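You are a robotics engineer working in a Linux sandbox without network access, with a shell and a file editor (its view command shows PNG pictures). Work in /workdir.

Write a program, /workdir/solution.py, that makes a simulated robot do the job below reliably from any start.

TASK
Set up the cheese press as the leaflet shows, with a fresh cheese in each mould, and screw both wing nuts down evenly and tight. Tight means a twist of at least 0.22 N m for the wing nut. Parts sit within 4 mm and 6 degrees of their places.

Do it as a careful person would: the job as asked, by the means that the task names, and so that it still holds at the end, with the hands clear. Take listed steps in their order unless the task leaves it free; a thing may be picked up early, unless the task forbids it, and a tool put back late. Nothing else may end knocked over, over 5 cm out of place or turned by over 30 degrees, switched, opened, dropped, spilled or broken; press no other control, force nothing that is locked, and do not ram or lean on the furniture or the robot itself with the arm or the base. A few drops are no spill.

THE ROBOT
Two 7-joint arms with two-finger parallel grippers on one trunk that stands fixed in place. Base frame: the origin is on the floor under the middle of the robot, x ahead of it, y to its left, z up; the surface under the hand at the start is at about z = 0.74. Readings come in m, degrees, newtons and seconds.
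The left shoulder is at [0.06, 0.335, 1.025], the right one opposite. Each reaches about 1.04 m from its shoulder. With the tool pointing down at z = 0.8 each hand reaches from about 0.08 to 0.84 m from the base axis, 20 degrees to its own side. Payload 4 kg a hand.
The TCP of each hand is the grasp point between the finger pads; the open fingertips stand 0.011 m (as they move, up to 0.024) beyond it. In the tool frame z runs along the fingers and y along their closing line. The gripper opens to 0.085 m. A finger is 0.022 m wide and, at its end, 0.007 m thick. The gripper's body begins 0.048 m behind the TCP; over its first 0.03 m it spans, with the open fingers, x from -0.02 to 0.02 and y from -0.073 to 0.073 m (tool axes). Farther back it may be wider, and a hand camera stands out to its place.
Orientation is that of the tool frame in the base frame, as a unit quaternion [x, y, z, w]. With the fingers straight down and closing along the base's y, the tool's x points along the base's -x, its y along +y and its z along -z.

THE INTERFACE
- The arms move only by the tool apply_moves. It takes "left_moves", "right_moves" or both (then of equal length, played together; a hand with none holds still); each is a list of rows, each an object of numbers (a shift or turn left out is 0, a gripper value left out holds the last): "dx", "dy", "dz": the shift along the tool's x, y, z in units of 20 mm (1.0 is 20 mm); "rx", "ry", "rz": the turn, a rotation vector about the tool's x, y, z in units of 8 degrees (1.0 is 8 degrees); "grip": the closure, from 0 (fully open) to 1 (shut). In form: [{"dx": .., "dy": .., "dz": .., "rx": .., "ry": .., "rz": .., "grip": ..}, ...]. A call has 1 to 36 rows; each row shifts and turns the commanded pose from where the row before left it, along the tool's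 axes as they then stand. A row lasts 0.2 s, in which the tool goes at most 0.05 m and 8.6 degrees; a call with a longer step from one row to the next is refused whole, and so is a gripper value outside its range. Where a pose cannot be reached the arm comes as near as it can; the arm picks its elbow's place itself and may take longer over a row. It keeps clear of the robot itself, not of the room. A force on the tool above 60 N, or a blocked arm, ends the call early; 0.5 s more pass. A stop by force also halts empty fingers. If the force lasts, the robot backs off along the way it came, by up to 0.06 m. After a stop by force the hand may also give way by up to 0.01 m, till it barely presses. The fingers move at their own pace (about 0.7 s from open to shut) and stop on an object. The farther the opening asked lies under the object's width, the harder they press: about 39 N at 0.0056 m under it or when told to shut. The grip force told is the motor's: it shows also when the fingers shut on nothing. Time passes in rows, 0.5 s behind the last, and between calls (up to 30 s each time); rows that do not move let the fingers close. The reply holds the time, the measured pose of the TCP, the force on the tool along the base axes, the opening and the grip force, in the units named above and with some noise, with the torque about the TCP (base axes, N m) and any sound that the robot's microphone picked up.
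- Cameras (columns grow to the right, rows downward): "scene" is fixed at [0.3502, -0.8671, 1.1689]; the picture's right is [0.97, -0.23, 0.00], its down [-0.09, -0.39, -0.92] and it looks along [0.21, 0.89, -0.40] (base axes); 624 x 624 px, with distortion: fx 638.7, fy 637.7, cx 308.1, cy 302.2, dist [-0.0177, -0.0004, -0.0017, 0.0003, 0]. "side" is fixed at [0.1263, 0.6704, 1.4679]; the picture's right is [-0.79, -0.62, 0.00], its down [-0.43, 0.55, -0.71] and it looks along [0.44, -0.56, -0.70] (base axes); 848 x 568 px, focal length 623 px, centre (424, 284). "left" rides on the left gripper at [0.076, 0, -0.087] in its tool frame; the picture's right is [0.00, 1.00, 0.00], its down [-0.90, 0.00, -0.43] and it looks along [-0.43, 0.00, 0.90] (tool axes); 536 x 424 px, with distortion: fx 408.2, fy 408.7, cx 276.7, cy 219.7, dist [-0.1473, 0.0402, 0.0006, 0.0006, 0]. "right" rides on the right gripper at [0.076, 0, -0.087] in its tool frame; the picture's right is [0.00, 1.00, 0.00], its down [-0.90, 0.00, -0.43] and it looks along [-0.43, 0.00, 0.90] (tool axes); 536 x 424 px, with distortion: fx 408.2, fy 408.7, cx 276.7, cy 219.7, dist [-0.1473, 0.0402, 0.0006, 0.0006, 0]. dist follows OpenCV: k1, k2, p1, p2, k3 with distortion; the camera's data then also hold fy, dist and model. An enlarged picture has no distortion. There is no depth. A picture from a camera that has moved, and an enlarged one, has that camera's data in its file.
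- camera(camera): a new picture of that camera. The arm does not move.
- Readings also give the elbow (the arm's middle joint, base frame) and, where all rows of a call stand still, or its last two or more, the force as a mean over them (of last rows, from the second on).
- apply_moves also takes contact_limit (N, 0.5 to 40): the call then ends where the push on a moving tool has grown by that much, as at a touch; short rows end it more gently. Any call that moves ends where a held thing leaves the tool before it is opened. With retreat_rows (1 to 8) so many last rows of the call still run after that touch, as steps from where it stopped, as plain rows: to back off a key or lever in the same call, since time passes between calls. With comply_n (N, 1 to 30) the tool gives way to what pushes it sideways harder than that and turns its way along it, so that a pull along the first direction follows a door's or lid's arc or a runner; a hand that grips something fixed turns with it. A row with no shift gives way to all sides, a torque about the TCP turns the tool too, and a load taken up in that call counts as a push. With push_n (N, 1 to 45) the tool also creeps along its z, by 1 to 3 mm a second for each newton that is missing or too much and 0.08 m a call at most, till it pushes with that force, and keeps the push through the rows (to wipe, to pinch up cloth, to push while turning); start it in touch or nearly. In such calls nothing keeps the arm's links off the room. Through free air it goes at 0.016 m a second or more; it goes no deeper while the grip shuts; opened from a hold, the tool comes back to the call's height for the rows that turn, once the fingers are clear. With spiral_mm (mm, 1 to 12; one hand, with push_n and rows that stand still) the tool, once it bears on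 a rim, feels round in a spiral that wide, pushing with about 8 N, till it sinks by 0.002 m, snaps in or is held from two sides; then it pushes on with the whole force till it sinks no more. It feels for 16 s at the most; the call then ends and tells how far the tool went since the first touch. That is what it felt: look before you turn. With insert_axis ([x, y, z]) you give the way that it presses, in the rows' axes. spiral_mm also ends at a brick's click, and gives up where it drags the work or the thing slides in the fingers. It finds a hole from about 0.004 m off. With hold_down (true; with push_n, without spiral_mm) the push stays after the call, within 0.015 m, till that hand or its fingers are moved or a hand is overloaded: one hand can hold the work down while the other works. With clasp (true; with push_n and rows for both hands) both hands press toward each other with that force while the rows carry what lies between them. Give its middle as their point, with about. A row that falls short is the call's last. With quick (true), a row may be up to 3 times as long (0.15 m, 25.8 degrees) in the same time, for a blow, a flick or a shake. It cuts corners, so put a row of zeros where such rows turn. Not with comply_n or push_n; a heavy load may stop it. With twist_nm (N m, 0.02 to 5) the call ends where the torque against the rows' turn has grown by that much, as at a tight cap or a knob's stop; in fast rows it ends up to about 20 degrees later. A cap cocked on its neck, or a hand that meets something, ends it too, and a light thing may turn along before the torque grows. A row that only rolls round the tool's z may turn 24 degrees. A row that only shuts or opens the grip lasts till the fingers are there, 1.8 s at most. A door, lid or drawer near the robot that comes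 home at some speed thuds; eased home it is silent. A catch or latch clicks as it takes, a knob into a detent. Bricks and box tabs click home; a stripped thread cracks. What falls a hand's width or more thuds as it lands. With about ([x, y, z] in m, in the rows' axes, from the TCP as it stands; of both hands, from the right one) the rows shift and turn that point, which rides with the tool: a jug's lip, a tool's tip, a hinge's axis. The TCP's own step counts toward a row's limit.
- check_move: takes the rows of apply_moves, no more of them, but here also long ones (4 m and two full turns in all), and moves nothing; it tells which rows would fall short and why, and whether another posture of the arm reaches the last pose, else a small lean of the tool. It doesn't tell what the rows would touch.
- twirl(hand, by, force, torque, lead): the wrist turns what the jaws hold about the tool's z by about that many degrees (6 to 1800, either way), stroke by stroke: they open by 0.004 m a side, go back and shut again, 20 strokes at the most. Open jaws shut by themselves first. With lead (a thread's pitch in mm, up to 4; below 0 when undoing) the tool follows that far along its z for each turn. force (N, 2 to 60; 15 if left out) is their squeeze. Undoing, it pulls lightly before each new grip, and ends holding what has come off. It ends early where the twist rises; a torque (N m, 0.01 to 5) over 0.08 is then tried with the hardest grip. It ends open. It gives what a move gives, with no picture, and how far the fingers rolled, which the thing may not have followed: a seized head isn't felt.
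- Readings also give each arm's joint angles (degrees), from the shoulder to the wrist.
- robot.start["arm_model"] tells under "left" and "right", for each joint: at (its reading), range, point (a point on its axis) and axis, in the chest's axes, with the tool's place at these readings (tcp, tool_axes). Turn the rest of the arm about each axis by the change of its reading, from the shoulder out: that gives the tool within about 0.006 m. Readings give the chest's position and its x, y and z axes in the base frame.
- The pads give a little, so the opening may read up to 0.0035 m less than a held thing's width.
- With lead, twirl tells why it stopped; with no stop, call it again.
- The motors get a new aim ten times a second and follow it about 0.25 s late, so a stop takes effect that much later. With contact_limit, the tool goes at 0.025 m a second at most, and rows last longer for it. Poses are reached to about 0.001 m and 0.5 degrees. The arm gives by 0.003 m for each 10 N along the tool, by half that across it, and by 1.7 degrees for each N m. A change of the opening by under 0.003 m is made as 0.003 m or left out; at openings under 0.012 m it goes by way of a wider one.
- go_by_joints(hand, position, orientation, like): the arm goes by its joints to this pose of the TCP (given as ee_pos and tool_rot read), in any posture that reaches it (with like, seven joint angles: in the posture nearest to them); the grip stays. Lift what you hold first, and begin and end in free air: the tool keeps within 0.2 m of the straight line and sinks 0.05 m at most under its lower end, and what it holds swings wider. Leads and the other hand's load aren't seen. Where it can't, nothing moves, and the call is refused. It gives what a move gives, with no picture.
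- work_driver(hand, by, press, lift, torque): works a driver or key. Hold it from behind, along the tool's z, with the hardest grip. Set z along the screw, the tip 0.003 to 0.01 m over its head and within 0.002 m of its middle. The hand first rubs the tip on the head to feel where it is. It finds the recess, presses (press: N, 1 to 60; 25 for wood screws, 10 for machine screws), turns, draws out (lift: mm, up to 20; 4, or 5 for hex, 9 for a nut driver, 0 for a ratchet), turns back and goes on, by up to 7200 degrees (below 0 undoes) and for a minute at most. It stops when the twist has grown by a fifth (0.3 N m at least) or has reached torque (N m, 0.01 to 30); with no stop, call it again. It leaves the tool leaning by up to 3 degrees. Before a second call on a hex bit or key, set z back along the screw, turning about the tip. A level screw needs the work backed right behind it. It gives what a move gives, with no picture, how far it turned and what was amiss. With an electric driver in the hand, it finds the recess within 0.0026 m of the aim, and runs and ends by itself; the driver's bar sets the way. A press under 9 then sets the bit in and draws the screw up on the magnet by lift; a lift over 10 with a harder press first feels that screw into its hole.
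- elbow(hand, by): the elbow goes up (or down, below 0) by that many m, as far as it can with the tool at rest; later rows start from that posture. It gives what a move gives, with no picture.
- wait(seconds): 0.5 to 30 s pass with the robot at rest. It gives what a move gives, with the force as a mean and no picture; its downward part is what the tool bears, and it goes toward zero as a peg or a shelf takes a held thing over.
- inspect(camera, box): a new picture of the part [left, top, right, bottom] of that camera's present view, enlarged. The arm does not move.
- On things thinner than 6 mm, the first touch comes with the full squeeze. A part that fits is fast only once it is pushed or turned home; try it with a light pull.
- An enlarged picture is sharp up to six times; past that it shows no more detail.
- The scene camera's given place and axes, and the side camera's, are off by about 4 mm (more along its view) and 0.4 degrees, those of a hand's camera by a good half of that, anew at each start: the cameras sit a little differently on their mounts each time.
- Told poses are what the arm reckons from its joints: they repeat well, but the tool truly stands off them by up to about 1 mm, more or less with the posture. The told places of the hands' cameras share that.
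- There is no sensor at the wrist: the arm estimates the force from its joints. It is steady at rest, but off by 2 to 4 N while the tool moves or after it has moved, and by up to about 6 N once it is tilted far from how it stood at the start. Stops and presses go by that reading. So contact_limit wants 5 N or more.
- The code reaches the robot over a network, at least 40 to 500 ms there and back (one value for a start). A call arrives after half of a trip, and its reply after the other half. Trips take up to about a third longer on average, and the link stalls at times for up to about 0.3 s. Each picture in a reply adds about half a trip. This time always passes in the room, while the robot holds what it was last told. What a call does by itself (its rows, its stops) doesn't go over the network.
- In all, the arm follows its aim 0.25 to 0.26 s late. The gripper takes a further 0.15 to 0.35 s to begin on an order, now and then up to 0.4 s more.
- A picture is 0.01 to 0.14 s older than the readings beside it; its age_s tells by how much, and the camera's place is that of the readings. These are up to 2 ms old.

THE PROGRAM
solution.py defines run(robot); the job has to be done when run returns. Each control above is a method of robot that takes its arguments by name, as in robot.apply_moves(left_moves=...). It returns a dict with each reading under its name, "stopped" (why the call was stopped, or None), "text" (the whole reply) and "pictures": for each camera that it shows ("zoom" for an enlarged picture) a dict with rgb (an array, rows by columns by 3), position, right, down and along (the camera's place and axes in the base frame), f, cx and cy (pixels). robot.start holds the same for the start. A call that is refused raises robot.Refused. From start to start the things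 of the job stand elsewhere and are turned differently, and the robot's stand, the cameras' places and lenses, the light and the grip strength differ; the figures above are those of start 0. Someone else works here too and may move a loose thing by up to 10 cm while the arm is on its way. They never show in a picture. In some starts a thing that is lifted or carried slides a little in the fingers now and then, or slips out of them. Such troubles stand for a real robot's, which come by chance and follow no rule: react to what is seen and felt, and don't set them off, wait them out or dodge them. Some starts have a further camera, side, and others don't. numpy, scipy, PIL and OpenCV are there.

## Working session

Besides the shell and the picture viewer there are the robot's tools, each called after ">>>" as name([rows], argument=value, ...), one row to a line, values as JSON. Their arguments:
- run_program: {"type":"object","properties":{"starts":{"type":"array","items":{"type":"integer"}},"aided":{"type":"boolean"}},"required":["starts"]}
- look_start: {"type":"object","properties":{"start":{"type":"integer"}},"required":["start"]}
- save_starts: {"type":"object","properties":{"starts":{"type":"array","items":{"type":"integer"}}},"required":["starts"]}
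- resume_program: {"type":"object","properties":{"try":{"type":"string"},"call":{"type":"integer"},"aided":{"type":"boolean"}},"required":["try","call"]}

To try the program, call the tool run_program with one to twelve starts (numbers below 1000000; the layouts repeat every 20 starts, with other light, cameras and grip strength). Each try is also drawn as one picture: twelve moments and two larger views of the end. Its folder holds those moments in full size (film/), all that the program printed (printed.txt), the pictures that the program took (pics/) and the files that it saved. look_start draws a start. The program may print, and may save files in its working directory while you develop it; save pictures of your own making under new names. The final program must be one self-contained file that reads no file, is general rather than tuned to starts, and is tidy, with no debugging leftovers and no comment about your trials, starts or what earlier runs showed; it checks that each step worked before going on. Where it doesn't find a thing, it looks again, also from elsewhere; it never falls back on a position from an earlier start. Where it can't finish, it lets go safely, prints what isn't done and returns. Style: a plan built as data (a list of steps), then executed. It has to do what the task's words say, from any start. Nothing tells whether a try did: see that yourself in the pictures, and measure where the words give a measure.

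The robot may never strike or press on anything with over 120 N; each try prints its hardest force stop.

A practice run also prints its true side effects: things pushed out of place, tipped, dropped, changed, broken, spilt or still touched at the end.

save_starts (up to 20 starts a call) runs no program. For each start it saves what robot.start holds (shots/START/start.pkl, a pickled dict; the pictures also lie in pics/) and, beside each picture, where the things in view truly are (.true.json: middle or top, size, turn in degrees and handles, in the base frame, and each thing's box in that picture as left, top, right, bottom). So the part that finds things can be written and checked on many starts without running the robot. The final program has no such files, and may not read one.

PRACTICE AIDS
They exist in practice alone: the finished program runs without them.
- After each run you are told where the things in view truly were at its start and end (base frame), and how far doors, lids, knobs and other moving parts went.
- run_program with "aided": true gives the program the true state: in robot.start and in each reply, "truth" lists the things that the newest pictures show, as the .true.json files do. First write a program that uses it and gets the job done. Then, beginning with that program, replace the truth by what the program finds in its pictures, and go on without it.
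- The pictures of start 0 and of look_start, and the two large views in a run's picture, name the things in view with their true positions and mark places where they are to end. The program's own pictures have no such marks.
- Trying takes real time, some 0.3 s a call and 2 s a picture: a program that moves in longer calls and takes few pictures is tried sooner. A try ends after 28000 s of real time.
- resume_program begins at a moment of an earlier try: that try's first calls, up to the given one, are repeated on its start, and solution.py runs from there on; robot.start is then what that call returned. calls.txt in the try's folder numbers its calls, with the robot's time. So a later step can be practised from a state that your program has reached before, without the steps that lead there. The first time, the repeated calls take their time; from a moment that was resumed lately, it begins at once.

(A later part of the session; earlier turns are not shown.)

```bash
cd /workdir && cat src/d_arm.py src/e_room.py
```

```text
# ---------------------------------------------------------------------------------------- arms

UPPER_ARM, FOREARM = 0.4208, 0.3143
NEAREST, FARTHEST = 0.29, 0.727
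ROW_KEYS = "dx", "dy", "dz", "rx", "ry", "rz"

Load = namedtuple("Load", "thing grip pose")


class Slipped(Trouble):
    """The held part has left the fingers."""


def pointing(yaw, pitch=0.0):
    """The tool pointing down; at yaw 0 its camera is toward the robot, and pitch raises the camera."""
    return spin(Z, yaw) @ spin(Y, pitch) @ np.diag([-1.0, 1.0, -1.0])


def yaw_and_lean(R):
    lean = unit(np.cross(-Z, R[:, 2])) * np.degrees(np.arccos(np.clip(-R[2, 2], -1, 1)))
    return bearing(-(spin(lean, -1) @ R)[:, 0]), lean


class Hand:
    """One arm with its gripper and camera; aim is the pose that it was last told to hold."""

    def __init__(self, robot, name, side):
        self.robot, self.name, self.side = robot, name, side
        self.shoulder = np.array(robot.start["chest position"]) + (0.06, 0.335 * side, 0)
        self.lens = robot.start["pictures"][name]
        self.load, self.parked = None, False
        self.read(robot.start)
        self.resync()
        self.told_mount = self.mount = self.pose.inverse() @ camera_pose(self.lens)

    def read(self, reply):
        position, turn, self.force, self.torque, self.opening, self.squeeze, joints = (
            np.array(reply[f"{self.name}_{key}"])
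            for key in ("ee_pos", "tool_rot", "ft_force", "ft_torque", "grip_width", "finger_force", "joint angles"))
        self.pose, self.wrist_roll = Pose(position, Rotation.from_quat(turn).as_matrix()), -self.side * joints[6]

    def resync(self):
        self.aim, self.landings = self.pose, 1

    def arm(self, pose):
        """The line from the shoulder to the wrist."""
        return pose.p - WRIST * pose.R[:, 2] - self.shoulder

    def heading(self, pose):
        """The wrist's roll: 0 with the camera away from the shoulder. It cannot pass through 180."""
        return wrap(yaw_and_lean(pose.R)[0] - bearing(self.arm(pose)) - 180)

    def turn_to(self, goal):
        present = self.wrist_roll + wrap(self.heading(self.aim) - self.wrist_roll)
        return self.heading(goal) - present + wrap(bearing(self.arm(goal)) - bearing(self.arm(self.aim)))

    def strain(self, pose):
        """How awkward a pose is for the arm; infinite if it is out of safe reach."""
        arm, heading, across = self.arm(pose), abs(self.heading(pose)), -self.side * pose.p[1]
        reach = norm(arm)
        if not NEAREST + 0.006 < reach < FARTHEST - 0.006 or heading > 150 or across > 0.22 or arm[0] < 0.1:
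            return np.inf
        dip = np.degrees(np.arccos((reach ** 2 + FOREARM ** 2 - UPPER_ARM ** 2) / (2 * reach * FOREARM)))
        forearm = spin(unit(np.cross(Z, arm)), dip) @ unit(arm)
        if forearm @ pose.R[:, 2] < -0.34 or pose.R[2, 2] > -0.57:
            return np.inf
        return (heading / 150) ** 4 + max(0, reach - 0.69) / 0.04 + max(0, 0.36 - reach) / 0.1 + 2 * max(0, across)

    def leaned(self, pose, pivot=None):
        """The pose, leaned just as far as it takes to bring the wrist within reach."""
        for _ in range(25):
            arm = self.arm(pose)
            excess = norm(arm) - np.clip(norm(arm), NEAREST, FARTHEST)
            if abs(excess) < 0.0002:
                break
            pose = pose.turned(-unit(np.cross(Z, arm)) * np.clip(150 * excess, -4, 4), pivot)
        return pose

    def way(self, start, goal, turn=None, step=0.04, swing=7.5):
        """Poses along the straight line, eased at both ends and at most step and swing apart."""
        (yaw, lean), (goal_yaw, goal_lean) = yaw_and_lean(start.R), yaw_and_lean(goal.R)
        turn = wrap(goal_yaw - yaw) if turn is None else turn + wrap(goal_yaw - yaw - turn)

        def at(t):
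            R = spin(lean + t * (goal_lean - lean), 1) @ pointing(yaw + t * turn)
            return self.leaned(Pose(start.p + t * (goal.p - start.p), R))

        shares = np.linspace(0, 1, 17)
        poses = [at(t) for t in shares]
        progress = np.cumsum([0] + [max(norm(b.p - a.p) / step, norm(turn_of(a.R.T @ b.R)) / swing, 1e-9)
                                    for a, b in zip(poses, poses[1:])])
        strides = np.ones(int(progress[-1] + 2) if progress[-1] > 0.5 else 1)
        strides[[0, -1]] = 0.5
        return [at(t) for t in np.interp(np.cumsum(strides) / strides.sum() * progress[-1], progress, shares)]

    def send(self, rows, **limits):
        reply = self.robot.apply_moves(**{self.name + "_moves": rows}, **limits)
        self.read(reply)
        self.parked = False
        stopped = reply["stopped"]
        if stopped:
            self.resync()
            if self.load and "left the tool" in stopped:
                raise Slipped(f"the {self.load.thing.kind.name} slipped out of the fingers")
        return stopped

    def play(self, poses, opening=None, **limits):
        """Goes through the poses; tells whether one of the limits ended the move early."""
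        for first in range(0, len(poses), 36):
            part, rows = poses[first:first + 36], []
            for before, after in zip([self.aim] + part, part):
                step = before.inverse() @ after
                values = np.round(np.r_[step.p / 0.02, turn_of(step.R) / 8], 6)
                rows.append({key: float(value) for key, value in zip(ROW_KEYS, values)})
            if opening is not None:
                rows[0]["grip"] = float(1 - opening / FULL_OPENING)
            stopped = self.send(rows, **limits)
            if stopped and not limits:
                raise Trouble(f"the {self.name} arm stopped: {stopped}")
            if stopped:
                return True
            self.settle_on(part[-1], limits)
        return False

    def settle_on(self, aim, limits):
        """Follows the pose that the arm is holding, which shows in where it lands in free air."""
        self.aim = aim
        off, twist = self.pose.p - aim.p, turn_of(self.pose.R @ aim.R.T)
        if "push_n" in limits:
            self.resync()
        elif norm(off) > 0.006 or norm(twist) > 3:
            self.resync()
            raise Trouble(f"the {self.name} arm fell {norm(off) / MM:.0f} mm short")
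        elif not limits:
            self.landings = min(self.landings + 1, 5)
            self.aim = aim.turned(twist / self.landings).shifted(off / self.landings)

    def move(self, goal, step=0.04, **limits):
        return self.play(self.way(self.aim, goal, step=step), **limits)

    def rise(self, height, step=0.012):
        self.move(self.aim.shifted(height * Z), step)

    def feel(self, goal, step=0.004):
        """Moves gently to the goal; tells how far from it a touch ended the move."""
        return norm(goal.p - self.pose.p) if self.move(goal, step, contact_limit=6) else 0.0

    def roll(self, degrees, pace):
        """The poses of a roll about the tool's own axis, clockwise as seen from above."""
        count = max(1, int(np.ceil(abs(degrees) / pace)))
        return [self.aim @ Pose(R=spin(Z, degrees * n / count)) for n in range(1, count + 1)]

    def open_to(self, opening):
        self.send([{"grip": float(1 - opening / FULL_OPENING)}])

    def in_the_way(self, tool, screens, opening=None):
        fingers = finger_shape(self.opening if opening is None else opening)
        return [(fingers, tool), *screens]

    def look(self, screens=(), box=None):
        """A view from the hand's camera, enlarged if a box is given, and the tool's pose for it."""
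        reply = self.robot.inspect(camera=self.name, box=box) if box else self.robot.camera(camera=self.name)
        picture, = reply["pictures"].values()
        tool = camera_pose(picture) @ self.told_mount.inverse()
        return View(picture, tool @ self.mount, self.in_the_way(tool, screens)), tool

    def calibrate(self):
        """Finds where the camera truly sits from how it sees the hand's own pads."""
        offsets = []
        for opening in (0.045, 0.035, 0.025, 0.04, 0.03):
            self.open_to(opening)
            view, _ = self.look(box=[170, 225, 384, 395])
            view.camera, view.screens = self.told_mount, []
            found = fit([view], pad_strips(self.opening), Pose(), freedom(0.008 * np.eye(3)))
            if found.quality > 0.6:
                offsets.append(found.pose.p)
            if len(offsets) >= 2 and norm(offsets[-1] - offsets[-2]) < 0.0008:
                self.mount = self.told_mount.shifted(-np.mean(offsets[-2:], 0))
                return
        raise Trouble(f"the {self.name} camera does not make out its own fingers")


# ------------------------------------------------------------------------------------ the room

STOCK = [BASE, LEAFLET, BAR, PAN, BOARD] + 2 * [MOULD, CHEESE, FOLLOWER, PUSHER, WASHER, NUT]
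CELL = 0.004
CORNER, FAR_CORNER = np.array([0.15, -0.68]), np.array([1.1, 0.68])


class Thing:
    """A thing on the table; its pose is None while it is not known or the thing is in a hand."""

    def __init__(self, kind, pose=None, rest=UPRIGHT):
        self.kind, self.pose, self.rest = kind, pose, rest
        self.fitted, self.last_seen = False, None

    @property
    def skin(self):
        return self.pose(self.kind.shape.skin)

    def lose(self, near=None):
        self.last_seen, self.pose, self.fitted = self.pose.p if near is None else near, None, False


def levelled(pose, rest):
    """The pose without any roll about a lying part's own axis."""
    if not rest.tilt:
        return pose
    hub = pose(rest.local(rest.p[2] * Z))
    return Pose.flat(hub[0], hub[1], TABLE, bearing(pose.R[:, 2]) - 90) @ rest


def cells(points):
    return np.round((points[..., :2].clip(CORNER, FAR_CORNER - CELL) - CORNER) / CELL).astype(np.int32)


def footprints(clouds):
    """A floor plan with each cloud's convex outline filled in."""
    plan = np.zeros(cells(FAR_CORNER)[::-1] + 1, np.uint8)
    for cloud in clouds:
        cv2.fillConvexPoly(plan, cv2.convexHull(cells(cloud)), 1)
    return plan


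def plan_values(plan, points):
    return plan[tuple(cells(points).T[::-1])]


class Room:
    """What is known of the things on the table."""

    def __init__(self):
        self.things = [Thing(kind) for kind in STOCK]
        self.base, self.washer_rest = self.things[0], Thing(REST)
        self.base.fitted = True
        self.press = {(BASE, 0): self.base}
        self.table = np.zeros((0, 3))
        self.mirages = []

    def known(self, without=()):
        return [thing for thing in (*self.things, self.washer_rest) if thing.pose and thing not in without]

    def loose(self, kind):
        return [thing for thing in self.things if thing.kind is kind and not thing.fitted]

    def screens(self, without=()):
        return [(thing.kind.shape, thing.pose) for thing in self.known(without)]

    def obstacles(self, without=()):
        return Obstacles([thing.skin for thing in self.known(without)], self.table)

    def place(self, thing, pose):
        """Notes a thing's pose; the press moves as a whole, and the washers' rest with a washer on it."""
        move = pose @ thing.pose.inverse()
        if thing.fitted:
            for part in self.press.values():
                part.pose = move @ part.pose
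        elif thing.rest is ON_POST and self.washer_rest.pose and norm(pose.p - thing.pose.p) > 0.003:
            self.washer_rest.pose = move @ self.washer_rest.pose
        thing.pose = pose

    def take_stock(self, views, wanted, low=CORNER, high=FAR_CORNER):
        """Searches views from above for the wanted things, which must not be known at present."""
        chart, finds = Chart(views, low, high), []
        for kind in dict.fromkeys(thing.kind for thing in wanted):
            for rest in kind.rests:
                for score, guess in chart.search(kind, rest, 2 * STOCK.count(kind) + 1):
                    if score > 0.1 and all(k is not kind or norm(p - guess.p) > 0.01 for k, p in self.mirages):
                        found = fit(views, kind.shape, guess, on_table(kind, rest, 0.006, 6), self.screens())
                        finds.append((np.sqrt(score * found.quality), kind, rest, found.pose))
        for score, kind, rest, pose in sorted(finds, key=lambda find: -find[0]):
            missing = [thing for thing in wanted if thing.kind is kind and not thing.pose]
            taken = footprints(thing.skin for thing in self.known([self.washer_rest]))
            if missing and score > 0.33 and plan_values(taken, pose(kind.shape.skin)).mean() < 0.3:
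                missing[0].pose, missing[0].rest = pose, rest
        posts = [thing.pose.p for thing in self.loose(WASHER) if thing.pose and thing.rest is ON_POST]
        if len(posts) == 2 and norm(posts[0] - posts[1]) < 0.06:
            self.washer_rest.pose = Pose.flat(*np.mean(posts, 0)[:2], TABLE, bearing(posts[0] - posts[1]))
        self.note_table()

    def note_table(self):
        """All that lies between the places where parts have been seen is table."""
        points = np.vstack([self.table] + [thing.skin for thing in self.known() if thing.kind is not LEAFLET])
        if len(points):
            self.table = points[cv2.convexHull(points[:, :2].astype(np.float32), returnPoints=False).ravel()]

    def free_spots(self, thing, rest):
        """Lists of poses in which the thing could be set down, one list for each place, the best place first."""
        others = footprints(other.skin for other in self.known([thing]))
        gaps = cv2.distanceTransform(1 - others, cv2.DIST_L2, 3) * CELL * footprints([self.table])
        skin = thing.kind.shape.skin[::3]
        period = 360 if rest.tilt else thing.kind.period
        spots = []
        for x, y in itertools.product(np.arange(0.28, 0.7, 0.025), np.arange(-0.35, 0.36, 0.05)):
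            poses = [Pose.flat(x, y, TABLE, yaw) @ rest for yaw in range(0, period or 1, 30)]
            rooms = [plan_values(gaps, pose(skin)).min() for pose in poses]
            if max(rooms) > 0.012:
                merit = min(max(rooms), 0.07) - 0.08 * np.hypot(x - 0.42, y)
                spots.append((merit, [pose for pose, room in zip(poses, rooms) if room > 0.012]))
        return [poses for _, poses in sorted(spots, key=lambda spot: -spot[0])]


class Obstacles:
    """Points that a hand has to keep clear of, with the table and whatever stands to both sides of the parts."""

    def __init__(self, clouds, table):
        self.points = np.vstack([np.zeros((0, 3))] + clouds)
        self.sides = (table[:, 1].min() - 0.1, table[:, 1].max() + 0.08) if len(table) else (-1.0, 1.0)

    def gaps(self, tool, boxes, floor=TABLE):
        """For each box riding on the tool, how far it is from the nearest obstacle."""
        centres, halves = tool(boxes.mean(1)), (boxes[:, 1] - boxes[:, 0]) / 2 @ np.abs(tool.R.T)
        lows, highs = centres - halves, centres + halves
        beside = np.minimum(lows[:, 1] - self.sides[0], self.sides[1] - highs[:, 1])
        gaps = np.minimum(lows[:, 2] - floor, np.maximum(beside, lows[:, 2] - TABLE - 0.24))
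        near = ((self.points > lows.min(0) - 0.035) & (self.points < highs.max(0) + 0.035)).all(1)
        if near.any():
            points = tool.local(self.points[near])[:, None]
            gaps = np.minimum(gaps, np.maximum(boxes[:, 0] - points, points - boxes[:, 1]).max(2).min(0))
        return gaps

    def squeeze(self, tool, opening):
        """How cramped the empty hand is at a pose; infinite if it may touch something."""
        spare = self.gaps(tool, hand_boxes(opening)) - BOX_MARGINS
        return np.inf if spare.min() < 0 else 0.5 * ((1 - spare / 0.012).clip(0) ** 2)[::2].sum()
```

```bash
cd /workdir && cat src/f_planner.py; cat dev/vis.py
```

```text
# ------------------------------------------------------------------------------ grips and carries

# Widths between the pads: of the part, on the way to it, as asked for when holding, and to let go.
Jaws = namedtuple("Jaws", "width opening squeeze release")
# The tool's pose in the part's frame, the point it pinches, and whether the part can be fitted from this grip.
Grip = namedtuple("Grip", "tool point jaws roll cost fine")
# A pose to bring a part to: how high it starts to go in, how far above it it is let go, and its turn on the way in.
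Goal = namedtuple("Goal", "pose rest entry drop swing fine", defaults=(0.0, 0.0, 0.0, False))
Carry = namedtuple("Carry", "cost hand thing grip pick goal")

APPROACH = 0.038
JAWS = {kind: Jaws(*np.array(widths) * MM) for kind, widths in {
    PAN: (2, 25, 0, 20), BOARD: (14, 35, 0, 30), MOULD: (60, 80, 0, 70), CHEESE: (51, 72, 49.4, 62),
    FOLLOWER: (16, 35, 0, 28), PUSHER: (38, 58, 0, 50), BAR: (34, 50, 0, 46), WASHER: (28, 44, 0, 38),
    NUT: (48, 64, 0, 60)}.items()}


def pinches(point, yaws, floor, jaws, rest=UPRIGHT, rolls=(0,), cost=0.0, fine=True):
    """Grips on a point of a resting part, in millimetres, with the pads' lowest corner at the height floor."""
    point = np.array(point) * MM
    for yaw, pitch, roll in itertools.product(yaws, (0, 10, -10, 20, -20, 30, -30), rolls):
        R = pointing(yaw, pitch)
        depth = (point[2] - floor * MM - PAD_HALF * abs(R[2, 0])) / -R[2, 2]
        tool = rest.inverse() @ Pose(point + (depth - fingertip(jaws.width)) * R[:, 2], R)
        awkward = cost + 0.04 * abs(pitch) + 0.02 * max(0, -pitch) + 0.1 * abs(roll)
        yield Grip(tool, rest.local(point), jaws, roll, awkward, fine and abs(pitch) <= 20)


def bar_grips():
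    for side, (offset, cost) in itertools.product((-1, 1), ((50, 0.0), (70, 0.8), (100, 1.5))):
        point, yaw = (side * offset, 0, 11), 90 + 90 * side
        yield from pinches(point, [yaw], 3, JAWS[BAR], UPRIGHT, (0, 6, -6, 12, -12, 18, -18), cost, offset < 80)
        yield from pinches(point, [yaw + 180], 3, JAWS[BAR], cost=cost + 0.5, fine=False)


def lying_nut_grips():
    """From above, to move the nut, and slanted from its wings' side, to tip it onto its foot."""
    yield from pinches((0, 2.5, 9), (90, 270), 1.5, JAWS[NUT], NUT_LYING, fine=False)
    yield from pinches((0, -3, 9), (0, 180), 1.5, Jaws(0.0155, 0.036, 0.0, 0.03), NUT_LYING, cost=2.0, fine=False)
    R, point = pointing(90, 50), np.array([0, 0.0025, 0.009])
    tool = Pose(point - R @ (-0.005, 0, fingertip(0.048) - 0.0045), R)
    yield Grip(NUT_LYING.inverse() @ tool, NUT_LYING.local(point), JAWS[NUT], 0, 0.0, False)


GRIPS = {key: sorted(grips, key=lambda grip: grip.cost) for key, grips in {
    (PAN, UPRIGHT): [*pinches((20, 46, 13), [180], 7, JAWS[PAN]), *pinches((-20, 46, 13), [0], 7, JAWS[PAN])],
    (BOARD, UPRIGHT): pinches((0, 0, 26), range(0, 180, 30), 17, JAWS[BOARD]),
    (MOULD, UPRIGHT): pinches((0, 0, 38), [0], 25, JAWS[MOULD]),
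    (CHEESE, UPRIGHT): pinches((0, 0, 37), [0], 29, JAWS[CHEESE]),
    (FOLLOWER, UPRIGHT): pinches((0, 0, 23), [0], 15, JAWS[FOLLOWER]),
    (PUSHER, UPRIGHT): pinches((0, 0, 20), [0], 10, JAWS[PUSHER]),
    (BAR, UPRIGHT): bar_grips(),
    (WASHER, ON_POST): pinches((0, 0, 2), [0], -4, JAWS[WASHER]),
    (WASHER, UPRIGHT): pinches((0, 0, 2.5), [0], 1.1, JAWS[WASHER]),
    (NUT, UPRIGHT): pinches((0, 0, 14), [90], 5, JAWS[NUT]),
    (NUT, NUT_LYING): lying_nut_grips()}.items()}


def look_alikes(kind, pose, rest):
    """The poses in which a part looks the same as in this one."""
    return [pose] if rest.tilt else [pose @ Pose(R=spin(Z, yaw)) for yaw in range(0, 360, kind.period or 15)]


def picking_pose(grip, part):
    """A rolled hand comes in a little higher, and the part lines up with its pads as they shut."""
    tool = part @ grip.tool
    lift = abs(np.sin(np.radians(grip.roll))) * (grip.jaws.opening / 2 + 0.007)
    return tool.turned(grip.roll * unit(level(tool.R[:, 0])), part(grip.point)).shifted(lift * Z)


def resting_pose(goal, held):
    """The tool's pose that brings a part, held at this pose, to where it is let go."""
    return (goal.pose @ held.inverse()).shifted(goal.drop * Z)


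class Planner:
    """Chooses hand, grip and goal for one thing, by way of free spots on the table if need be."""

    def __init__(self, room, hands, thing, failures):
        self.room, self.hands, self.thing, self.failures = room, hands, thing, failures
        self.obstacles = room.obstacles([thing])

    def cost_of(self, hand, tools, opening, rises):
        cost = max(hand.strain(tool) for tool in tools)
        if cost < np.inf:
            cost += max(self.obstacles.squeeze(tool, opening) for tool in tools)
        if cost < np.inf:
            cost += max(self.obstacles.squeeze(tools[0].shifted(rise * Z), opening) for rise in rises) / 2
        return cost + sum(norm(tools[0].p - failed.p) < 0.03 and norm(turn_of(tools[0].R.T @ failed.R)) < 25
                          for failed in self.failures)

    def best_pick(self, hand, grip, pose, rest):
        options = []
        for part in look_alikes(self.thing.kind, pose, rest):
            tool = picking_pose(grip, part)
            tools = [tool, tool @ Pose(-APPROACH * Z)]
            options.append((self.cost_of(hand, tools, grip.jaws.opening, (0.02, 0.05, 0.08, 0.12)), part))
        return min(options, key=lambda option: option[0])

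    def best_goal(self, hand, grip, held, goals):
        options = [(np.inf, None)]
        for goal in goals:
            for pose in look_alikes(self.thing.kind, goal.pose, goal.rest) if grip.fine or not goal.fine else ():
                choice = goal._replace(pose=pose)
                tool = resting_pose(choice, held)
                tools = [tool, tool.shifted((goal.entry + 0.008) * Z)]
                tools += [tool.turned(-share * goal.swing * Z, pose.p) for share in (0.5, 1) if goal.swing]
                options.append((self.cost_of(hand, tools, grip.jaws.release, (0.03, 0.06, 0.1)), choice))
        return min(options, key=lambda option: option[0])

    def best_carry(self, pose, rest, goals, memory):
        """The cheapest single carry from a pose to one of the goals; memory keeps what the goals cost."""
        best = Carry(np.inf, *[None] * 5)
        for grip, hand in itertools.product(GRIPS[self.thing.kind, rest], self.hands):
            key = hand, grip.tool.p.tobytes(), grip.tool.R.tobytes(), grip.fine
            if grip.cost >= best.cost or memory.get(key, [0])[0] + grip.cost >= best.cost:
                continue
            cost, part = self.best_pick(hand, grip, pose, rest)
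            if grip.cost + cost < best.cost:
                if key not in memory:
                    memory[key] = self.best_goal(hand, grip, grip.tool.inverse(), goals)
                if grip.cost + cost + memory[key][0] < best.cost:
                    best = Carry(grip.cost + cost + memory[key][0], hand, self.thing, grip, part, memory[key][1])
        return best

    def stepping_stones(self, goals, rest, limit):
        """Free spots from which one carry leads to one of the goals."""
        stones, memory, places = [], {}, 0
        for poses in self.room.free_spots(self.thing, rest)[:40]:
            good = [Goal(pose, rest) for pose in poses if self.best_carry(pose, rest, goals, memory).cost < limit]
            stones, places = stones + good, places + bool(good)
            if places == 5:
                break
        return stones

    def next_carry(self, seat):
        """The first of the fewest carries that bring the thing to its seat, with easy ones preferred."""
        thing = self.thing
        for limit in (3.5, 6.0, np.inf):
            goals = [seat]
            for rest in (UPRIGHT, thing.rest if thing.rest.tilt else None, None):
                carry = self.best_carry(thing.pose, thing.rest, goals, {})
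                if carry.cost < limit:
                    return carry._replace(cost=carry.cost + 10 * (not carry.goal.fine) + 10 * bool(carry.goal.rest.tilt))
                if rest is None:
                    break
                goals = self.stepping_stones(goals, rest, limit)
        return None
import pickle, sys, glob, time
exec(open('/workdir/src/a_geometry.py').read()+open('/workdir/src/b_parts.py').read()+open('/workdir/src/c_vision.py').read())
sys.path.insert(0,'/workdir/dev'); from mont import mont
np.set_printoptions(precision=2,suppress=True,linewidth=170)
KIND={'cheese press base':BASE,'whey pan':PAN,'draining board':BOARD,'cheese mould':MOULD,'fresh cheese':CHEESE,'follower':FOLLOWER,'pusher block':PUSHER,'washer':WASHER,'crossbar':BAR,'wing nut':NUT}
def campose(pic): 
    u,_,vt=np.linalg.svd(np.c_[pic['right'],pic['down'],pic['along']]); return Pose(pic['position'],u@vt)
def truepose(t):
    P=Pose.flat(*t['centre'][:2],t['foot_top_z'][0],t['yaw'])
    if t['name']=='wing nut' and t['tilt']>45: return Pose.flat(*t['centre'][:2],TABLE,t['yaw']+180)@NUT_LYING
    return P
def draw(view,items,k=2,im=None):
    if im is None: im=cv2.resize(np.clip(view.rgb[:,:,::-1],0,255).astype(np.uint8),None,fx=k,fy=k,interpolation=cv2.INTER_CUBIC)
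    for shape,pose,col,*scr in items:
        t=Trace(view,shape,pose,freedom([X]),scr[0] if scr else ())
        for u,v in t.pixels: cv2.circle(im,(int(((u+.5)*k-.5)*16),int(((v+.5)*k-.5)*16)),14,col,-1,cv2.LINE_AA,4)
    return im
def toolpose(e): return Pose(e['p'],e['R'])
def calibrate(entries,rot=False):
    told=toolpose(entries[0]).inverse()@campose(entries[0]['pic']); out=[]
    for e in entries:
        v=View(e['pic'],told); f=fit([v],pad_strips(e['w']),Pose(),freedom([.008*X,.008*Y,.008*Z],[.3*told.R[:,2]] if rot else [])); out.append((f,v))
    return told,out
def true_mount(entries, truth, told):
    """6-dof mount from pictures with parts at their true places"""
    things=[(KIND[t['name']].shape,truepose(t)) for t in truth if t['name'] in KIND and t['name'] not in('wing nut',)]
    views=[View(e['pic'],toolpose(e)@told) for e in entries]; x=np.zeros(6)
    def mount(x): return told@Pose(x[:3]*MM,spin(x[3:],.1))
    for win in (6,5,4,3,2,1.5,1,1,1):
        H=np.eye(6)/9; g=-x/9
        for e,v in zip(entries,views):
            v.camera=toolpose(e)@mount(x); v.screens=[(finger_shape(e['w']),toolpose(e))]
            for sh,P in things:
                t=Trace(v,sh,P,freedom([X]),[o for o in things if o[0] is not sh])
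                if len(t.weights)<10: continue
                gaps,clear=t.match(win+.5); J=[]
                for i in range(6):
                    v.camera=toolpose(e)@mount(x+np.eye(6)[i]*.1); J.append(((v.project(t.points)-t.pixels)*t.normals).sum(1)/.1)
                v.camera=toolpose(e)@mount(x); J=np.array(J).T
                w=t.weights*clear/(1+(gaps/win/1.5)**2)**2; w=w/max(1,w.sum()/60)
                H+=(J.T*w)@J; g+=(J.T*w)@gaps
        x=x+np.linalg.solve(H,g)
    return mount(x),x
def pad_mount(E):
    told,out=calibrate(E); return told.shifted(-np.mean([f.pose.p for f,v in out],0))
def survey_views(s):
    log,truth=pickle.load(open(f'/workdir/runs/010_start{s}/log.pkl','rb')); views=[]
    for h in('left','right'):
        m=pad_mount([e for e in log if e['hand']==h and e['tag']=='fingers'][1:])
        views+=[View(e['pic'],toolpose(e)@m,[(finger_shape(e['w']),toolpose(e))]) for e in log if e['hand']==h and e['tag']=='survey']
    return views,truth
```

```bash
cd /workdir && cat dev/lib1.py; echo ------; cat dev/e16.py; echo -----; cat dev/e17.py; ls dev runs; cat dev/build.sh
```

```text
import numpy as np, cv2, pickle
from scipy.spatial.transform import Rotation as Rot
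np.set_printoptions(precision=4, suppress=True, linewidth=170)
DOWN = np.diag([-1.0, 1.0, -1.0]); UP = np.array([0, 0, 1.0])
def rz(d): return Rot.from_euler("z", d, degrees=True).as_matrix()
def ry(d): return Rot.from_euler("y", d, degrees=True).as_matrix()
def down(yaw, pitch=0.0): return rz(yaw) @ ry(pitch) @ DOWN
def wrap(a, period=360.0): return (a + period / 2) % period - period / 2
def fold(a): return wrap(a, 180)
def ext(w): return 0.024 - 0.057 + np.sqrt(0.057**2 - max(w/2 - 0.0063, 0)**2)
def G(w): return float(np.clip(1 - w / 0.0853, 0, 1))
CAM = np.array([0.076, 0, -0.087]); CAMZ = np.array([-0.43, 0, 0.903])
def things(r, name): return [t for t in r["truth"] if t["name"] == name]
def near(r, name, p): return min(things(r, name), key=lambda t: np.linalg.norm(np.array(t["centre"])[:2] - np.asarray(p)[:2]))
def split(R):
    axis = np.cross(-UP, R[:, 2]); s = np.linalg.norm(axis)
    lean = axis / max(s, 1e-9) * np.arctan2(s, -R[2, 2])
    x = -(Rot.from_rotvec(-lean).as_matrix() @ R)[:, 0]
    return np.degrees(np.arctan2(x[1], x[0])), lean
class Hand:
    def __init__(s, robot, name):
        s.robot, s.name = robot, name; s.side = 1 if name == "left" else -1; s.sh = np.array([0.06, 0.335 * s.side, 1.025])
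        s.take(robot.start if name + "_ee_pos" in robot.start else robot.wait(seconds=0.5)); s.sync()
    def sync(s): s.cp, s.cR, s.n = s.p.copy(), s.R.copy(), 1
    def take(s, r):
        n = s.name; s.r = r
        if n + "_ee_pos" in r:
            s.p = np.array(r[n + "_ee_pos"]); s.R = Rot.from_quat(r[n + "_tool_rot"]).as_matrix()
            s.F = np.array(r[n + "_ft_force"]); s.T = np.array(r[n + "_ft_torque"]); s.w = r[n + "_grip_width"]; s.f = r[n + "_finger_force"]; s.q = np.array(r[n + "_joint angles"])
        return r
    def radial(s, p, R):
        d = p - 0.3094 * R[:, 2] - s.sh; return np.degrees(np.arctan2(d[1], d[0]))
    def heading(s, p, R): return wrap(split(R)[0] - s.radial(p, R) - 180)
    def path(s, p, R, step, turn, short=False):
        (y0, l0), (y1, l1) = split(s.cR), split(R)
        q = -s.side * s.q[6]; h0 = q + wrap(s.heading(s.cp, s.cR) - q)
        dy = s.heading(p, R) - h0 + s.radial(p, R) - s.radial(s.cp, s.cR)
        if short or abs(wrap(y1 - y0)) < 10: dy = wrap(y1 - y0)
        n = max(1, int(np.ceil(max(np.linalg.norm(p - s.cp) / step, np.hypot(dy, np.degrees(np.linalg.norm(l1 - l0))) / turn))))
        return [(s.cp + (p - s.cp) * t, Rot.from_rotvec(l0 + (l1 - l0) * t).as_matrix() @ down(y0 + dy * t)) for t in np.arange(1, n + 1) / n]
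    def rows(s, poses):
        out, p0, R0 = [], s.cp, s.cR
        for p, R in poses:
            v = np.r_[R0.T @ (p - p0) / 0.02, np.degrees(Rot.from_matrix(R0.T @ R).as_rotvec()) / 8]
            out.append(dict(zip(("dx", "dy", "dz", "rx", "ry", "rz"), map(float, v)))); p0, R0 = p, R
        return out
    def raw(s, rows, **kw):
        r = s.take(s.robot.apply_moves(**{s.name + "_moves": rows}, **kw)); s.sync(); return r
    def play(s, poses, free=True, **kw):
        for i in range(0, len(poses), 36):
            part = poses[i:i + 36]
            r = s.take(s.robot.apply_moves(**{s.name + "_moves": s.rows(part)}, **kw)); s.cp, s.cR = part[-1]
            s.err = np.r_[(s.p - s.cp) * 1000, np.degrees(Rot.from_matrix(s.R @ s.cR.T).as_rotvec())]
            if r["stopped"]: print("STOP", r["stopped"][:110]); s.sync(); break
            if np.linalg.norm(s.err[:3]) > 4: print("SHORT", s.err); s.sync(); break
            if free:
                s.n = min(s.n + 1, 4); s.cp = s.cp + (s.p - s.cp) / s.n; s.cR = Rot.from_rotvec(np.radians(s.err[3:]) / s.n).as_matrix() @ s.cR
        return r
    def go(s, p=None, R=None, step=0.045, turn=8.0, short=False, **kw):
        return s.play(s.path(s.cp if p is None else np.asarray(p, float), s.cR if R is None else R, step, turn, short), **kw)
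    def grip(s, g): return s.take(s.robot.apply_moves(**{s.name + "_moves": [{"grip": float(g)}]}))
    def pic(s): return s.robot.camera(camera=s.name)
    def zoom(s, k, u=276.7, v=219.7):
        return s.robot.inspect(camera=s.name, box=[int(u - 268 / k), int(v - 212 / k), int(u + 268 / k), int(min(424,v + 212 / k))])
    def show(s, tag=""): print(tag, "p", s.p, "F", s.F, "T", s.T, "w", s.w, "f", s.f, "q7", s.q[6], "t", s.r.get("clock"))
def travel(h, p, R, z=0.97):
    if h.p[2] < z - 0.01: h.go(np.r_[h.cp[:2], z])
    h.go(np.r_[p[:2], z], R); h.go(p, R)
------
def run(robot):
    H = Hand(robot, "right"); keys = set(H.r)
    B = things(H.r, "cheese press base")[0]; b = np.array(B["centre"])[:2]; U = rz(fold(B["yaw"] - 90))[:2, 1]
    def nut(k): return near(H.r, "wing nut", b + k * 0.115 * U)
    def engage(k):
        t = nut(k); yaw = wrap(t["yaw"] + 10 + 90, 180) - 90
        H.grip(G(0.022)); travel(H, np.r_[t["centre"][:2], t["foot_top_z"][0] + 0.005 + ext(0.022)], down(yaw - 10), 0.95)
    for k, n in ((-1, 1900 - 900), (1, 1830 - 1560)):
        while n > 0:
            engage(k); a = min(n, 90); H.raw([{"rz": (a + 35) / 8 / 6}] * 6); n -= a; print("run", k, nut(k)["yaw"], nut(k)["foot_top_z"], H.T[2], H.F, H.r["clock"])
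    done = {}
    for p in range(9):
        for k in (-1, 1):
            engage(k); y0 = nut(k)["yaw"]; out = ["%.2f" % H.T[2]]
            H.raw([{"rz": 35 / 24}] * 3)
            for j in range(12):
                H.raw([{"rz": 0.3125}] * 2); out.append("%d:%.2f" % (wrap(y0 - nut(k)["yaw"]), H.T[2]))
                if H.T[2] > 0.5: done[k] = done.get(k, 0) + 1; break
            H.raw([{"rz": -1}] * 2); B = things(H.r, "cheese press base")[0]
            print(k, y0, " ".join(out), "| %.2f" % H.T[2], nut(k)["yaw"], nut(k)["foot_top_z"][0], B["yaw"], things(H.r, "crossbar")[0]["foot_top_z"], [k for k in set(H.r) - keys if "joints allow" not in k and "mean" not in k and "stopped" not in k])
        if min(done.get(1, 0), done.get(-1, 0)) >= 2: break
    H.go(np.r_[H.cp[:2], 0.97])
-----
def run(robot):
    H = Hand(robot, "right"); np.set_printoptions(precision=2)
    def go(tag, p, R=None, **kw):
        H.go(p, R, free=False, **kw); print(tag, H.err, "F", H.F, "%.1f" % H.r["clock"])
    for p, y in (([0.45, -0.3, 1.0], -90), ([0.62, -0.15, 1.02], -140)):
        p = np.array(p); go("far", p, down(y))
        for i in range(2): go("still", p)
        for i in range(4): go("1mm x", H.cp + [0.001, 0, 0])
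        for i in range(3): go("-.4mm y", H.cp + [0, -0.0004, 0])
        for i in range(3): go("down5", H.cp - [0, 0, 0.005], step=0.003, contact_limit=6)
        for i in range(2): go("down15", H.cp - [0, 0, 0.015], step=0.004, contact_limit=6)
        H.grip(0.5); print("grip", (H.p - H.cp) * 1000); H.grip(0); print("grip", (H.p - H.cp) * 1000)
        go("up", H.cp + [0, 0, 0.03])
    print(robot.check_move(right_moves=[{"dx": 20.0}, {"dx": -40.0}, {"rz": 30.0}])["text"])
    print({k: v for k, v in robot.check_move(right_moves=[{"dx": 1.0}]).items()})
dev:
c1.py
e1.py
e10.py
e11.py
e12.py
e13.py
e14.py
e15.py
e16.py
e17.py
e2.py
e3.py
e4.py
e5.py
e6.py
e7.py
e8.py
e9.py
g1.py
g2.py
g3.py
lib0.py
lib1.py
m1.png
m2.png
m3.png
mont.py
mounts.pkl
ortho.py
t1.py
t2.py
t3.py
t4.py
t5.py
t6.py
t7.py
t8.py
v1.py
v2.py
vis.py

runs:
002_start0
003_start0
004_start0
005_start0
006_start14
006_start15
006_start6
007_start0
008_start0
009_start0
010_start0
010_start1
010_start10
010_start12
010_start13
010_start16
010_start18
010_start19
010_start3
010_start4
010_start6
010_start7
011_start10
011_start16
012_start10
013_start16
014_start16
015_start16
016_start16
017_start16
018_start16
019_start16
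020_start16cat: dev/build.sh: No such file or directory
```

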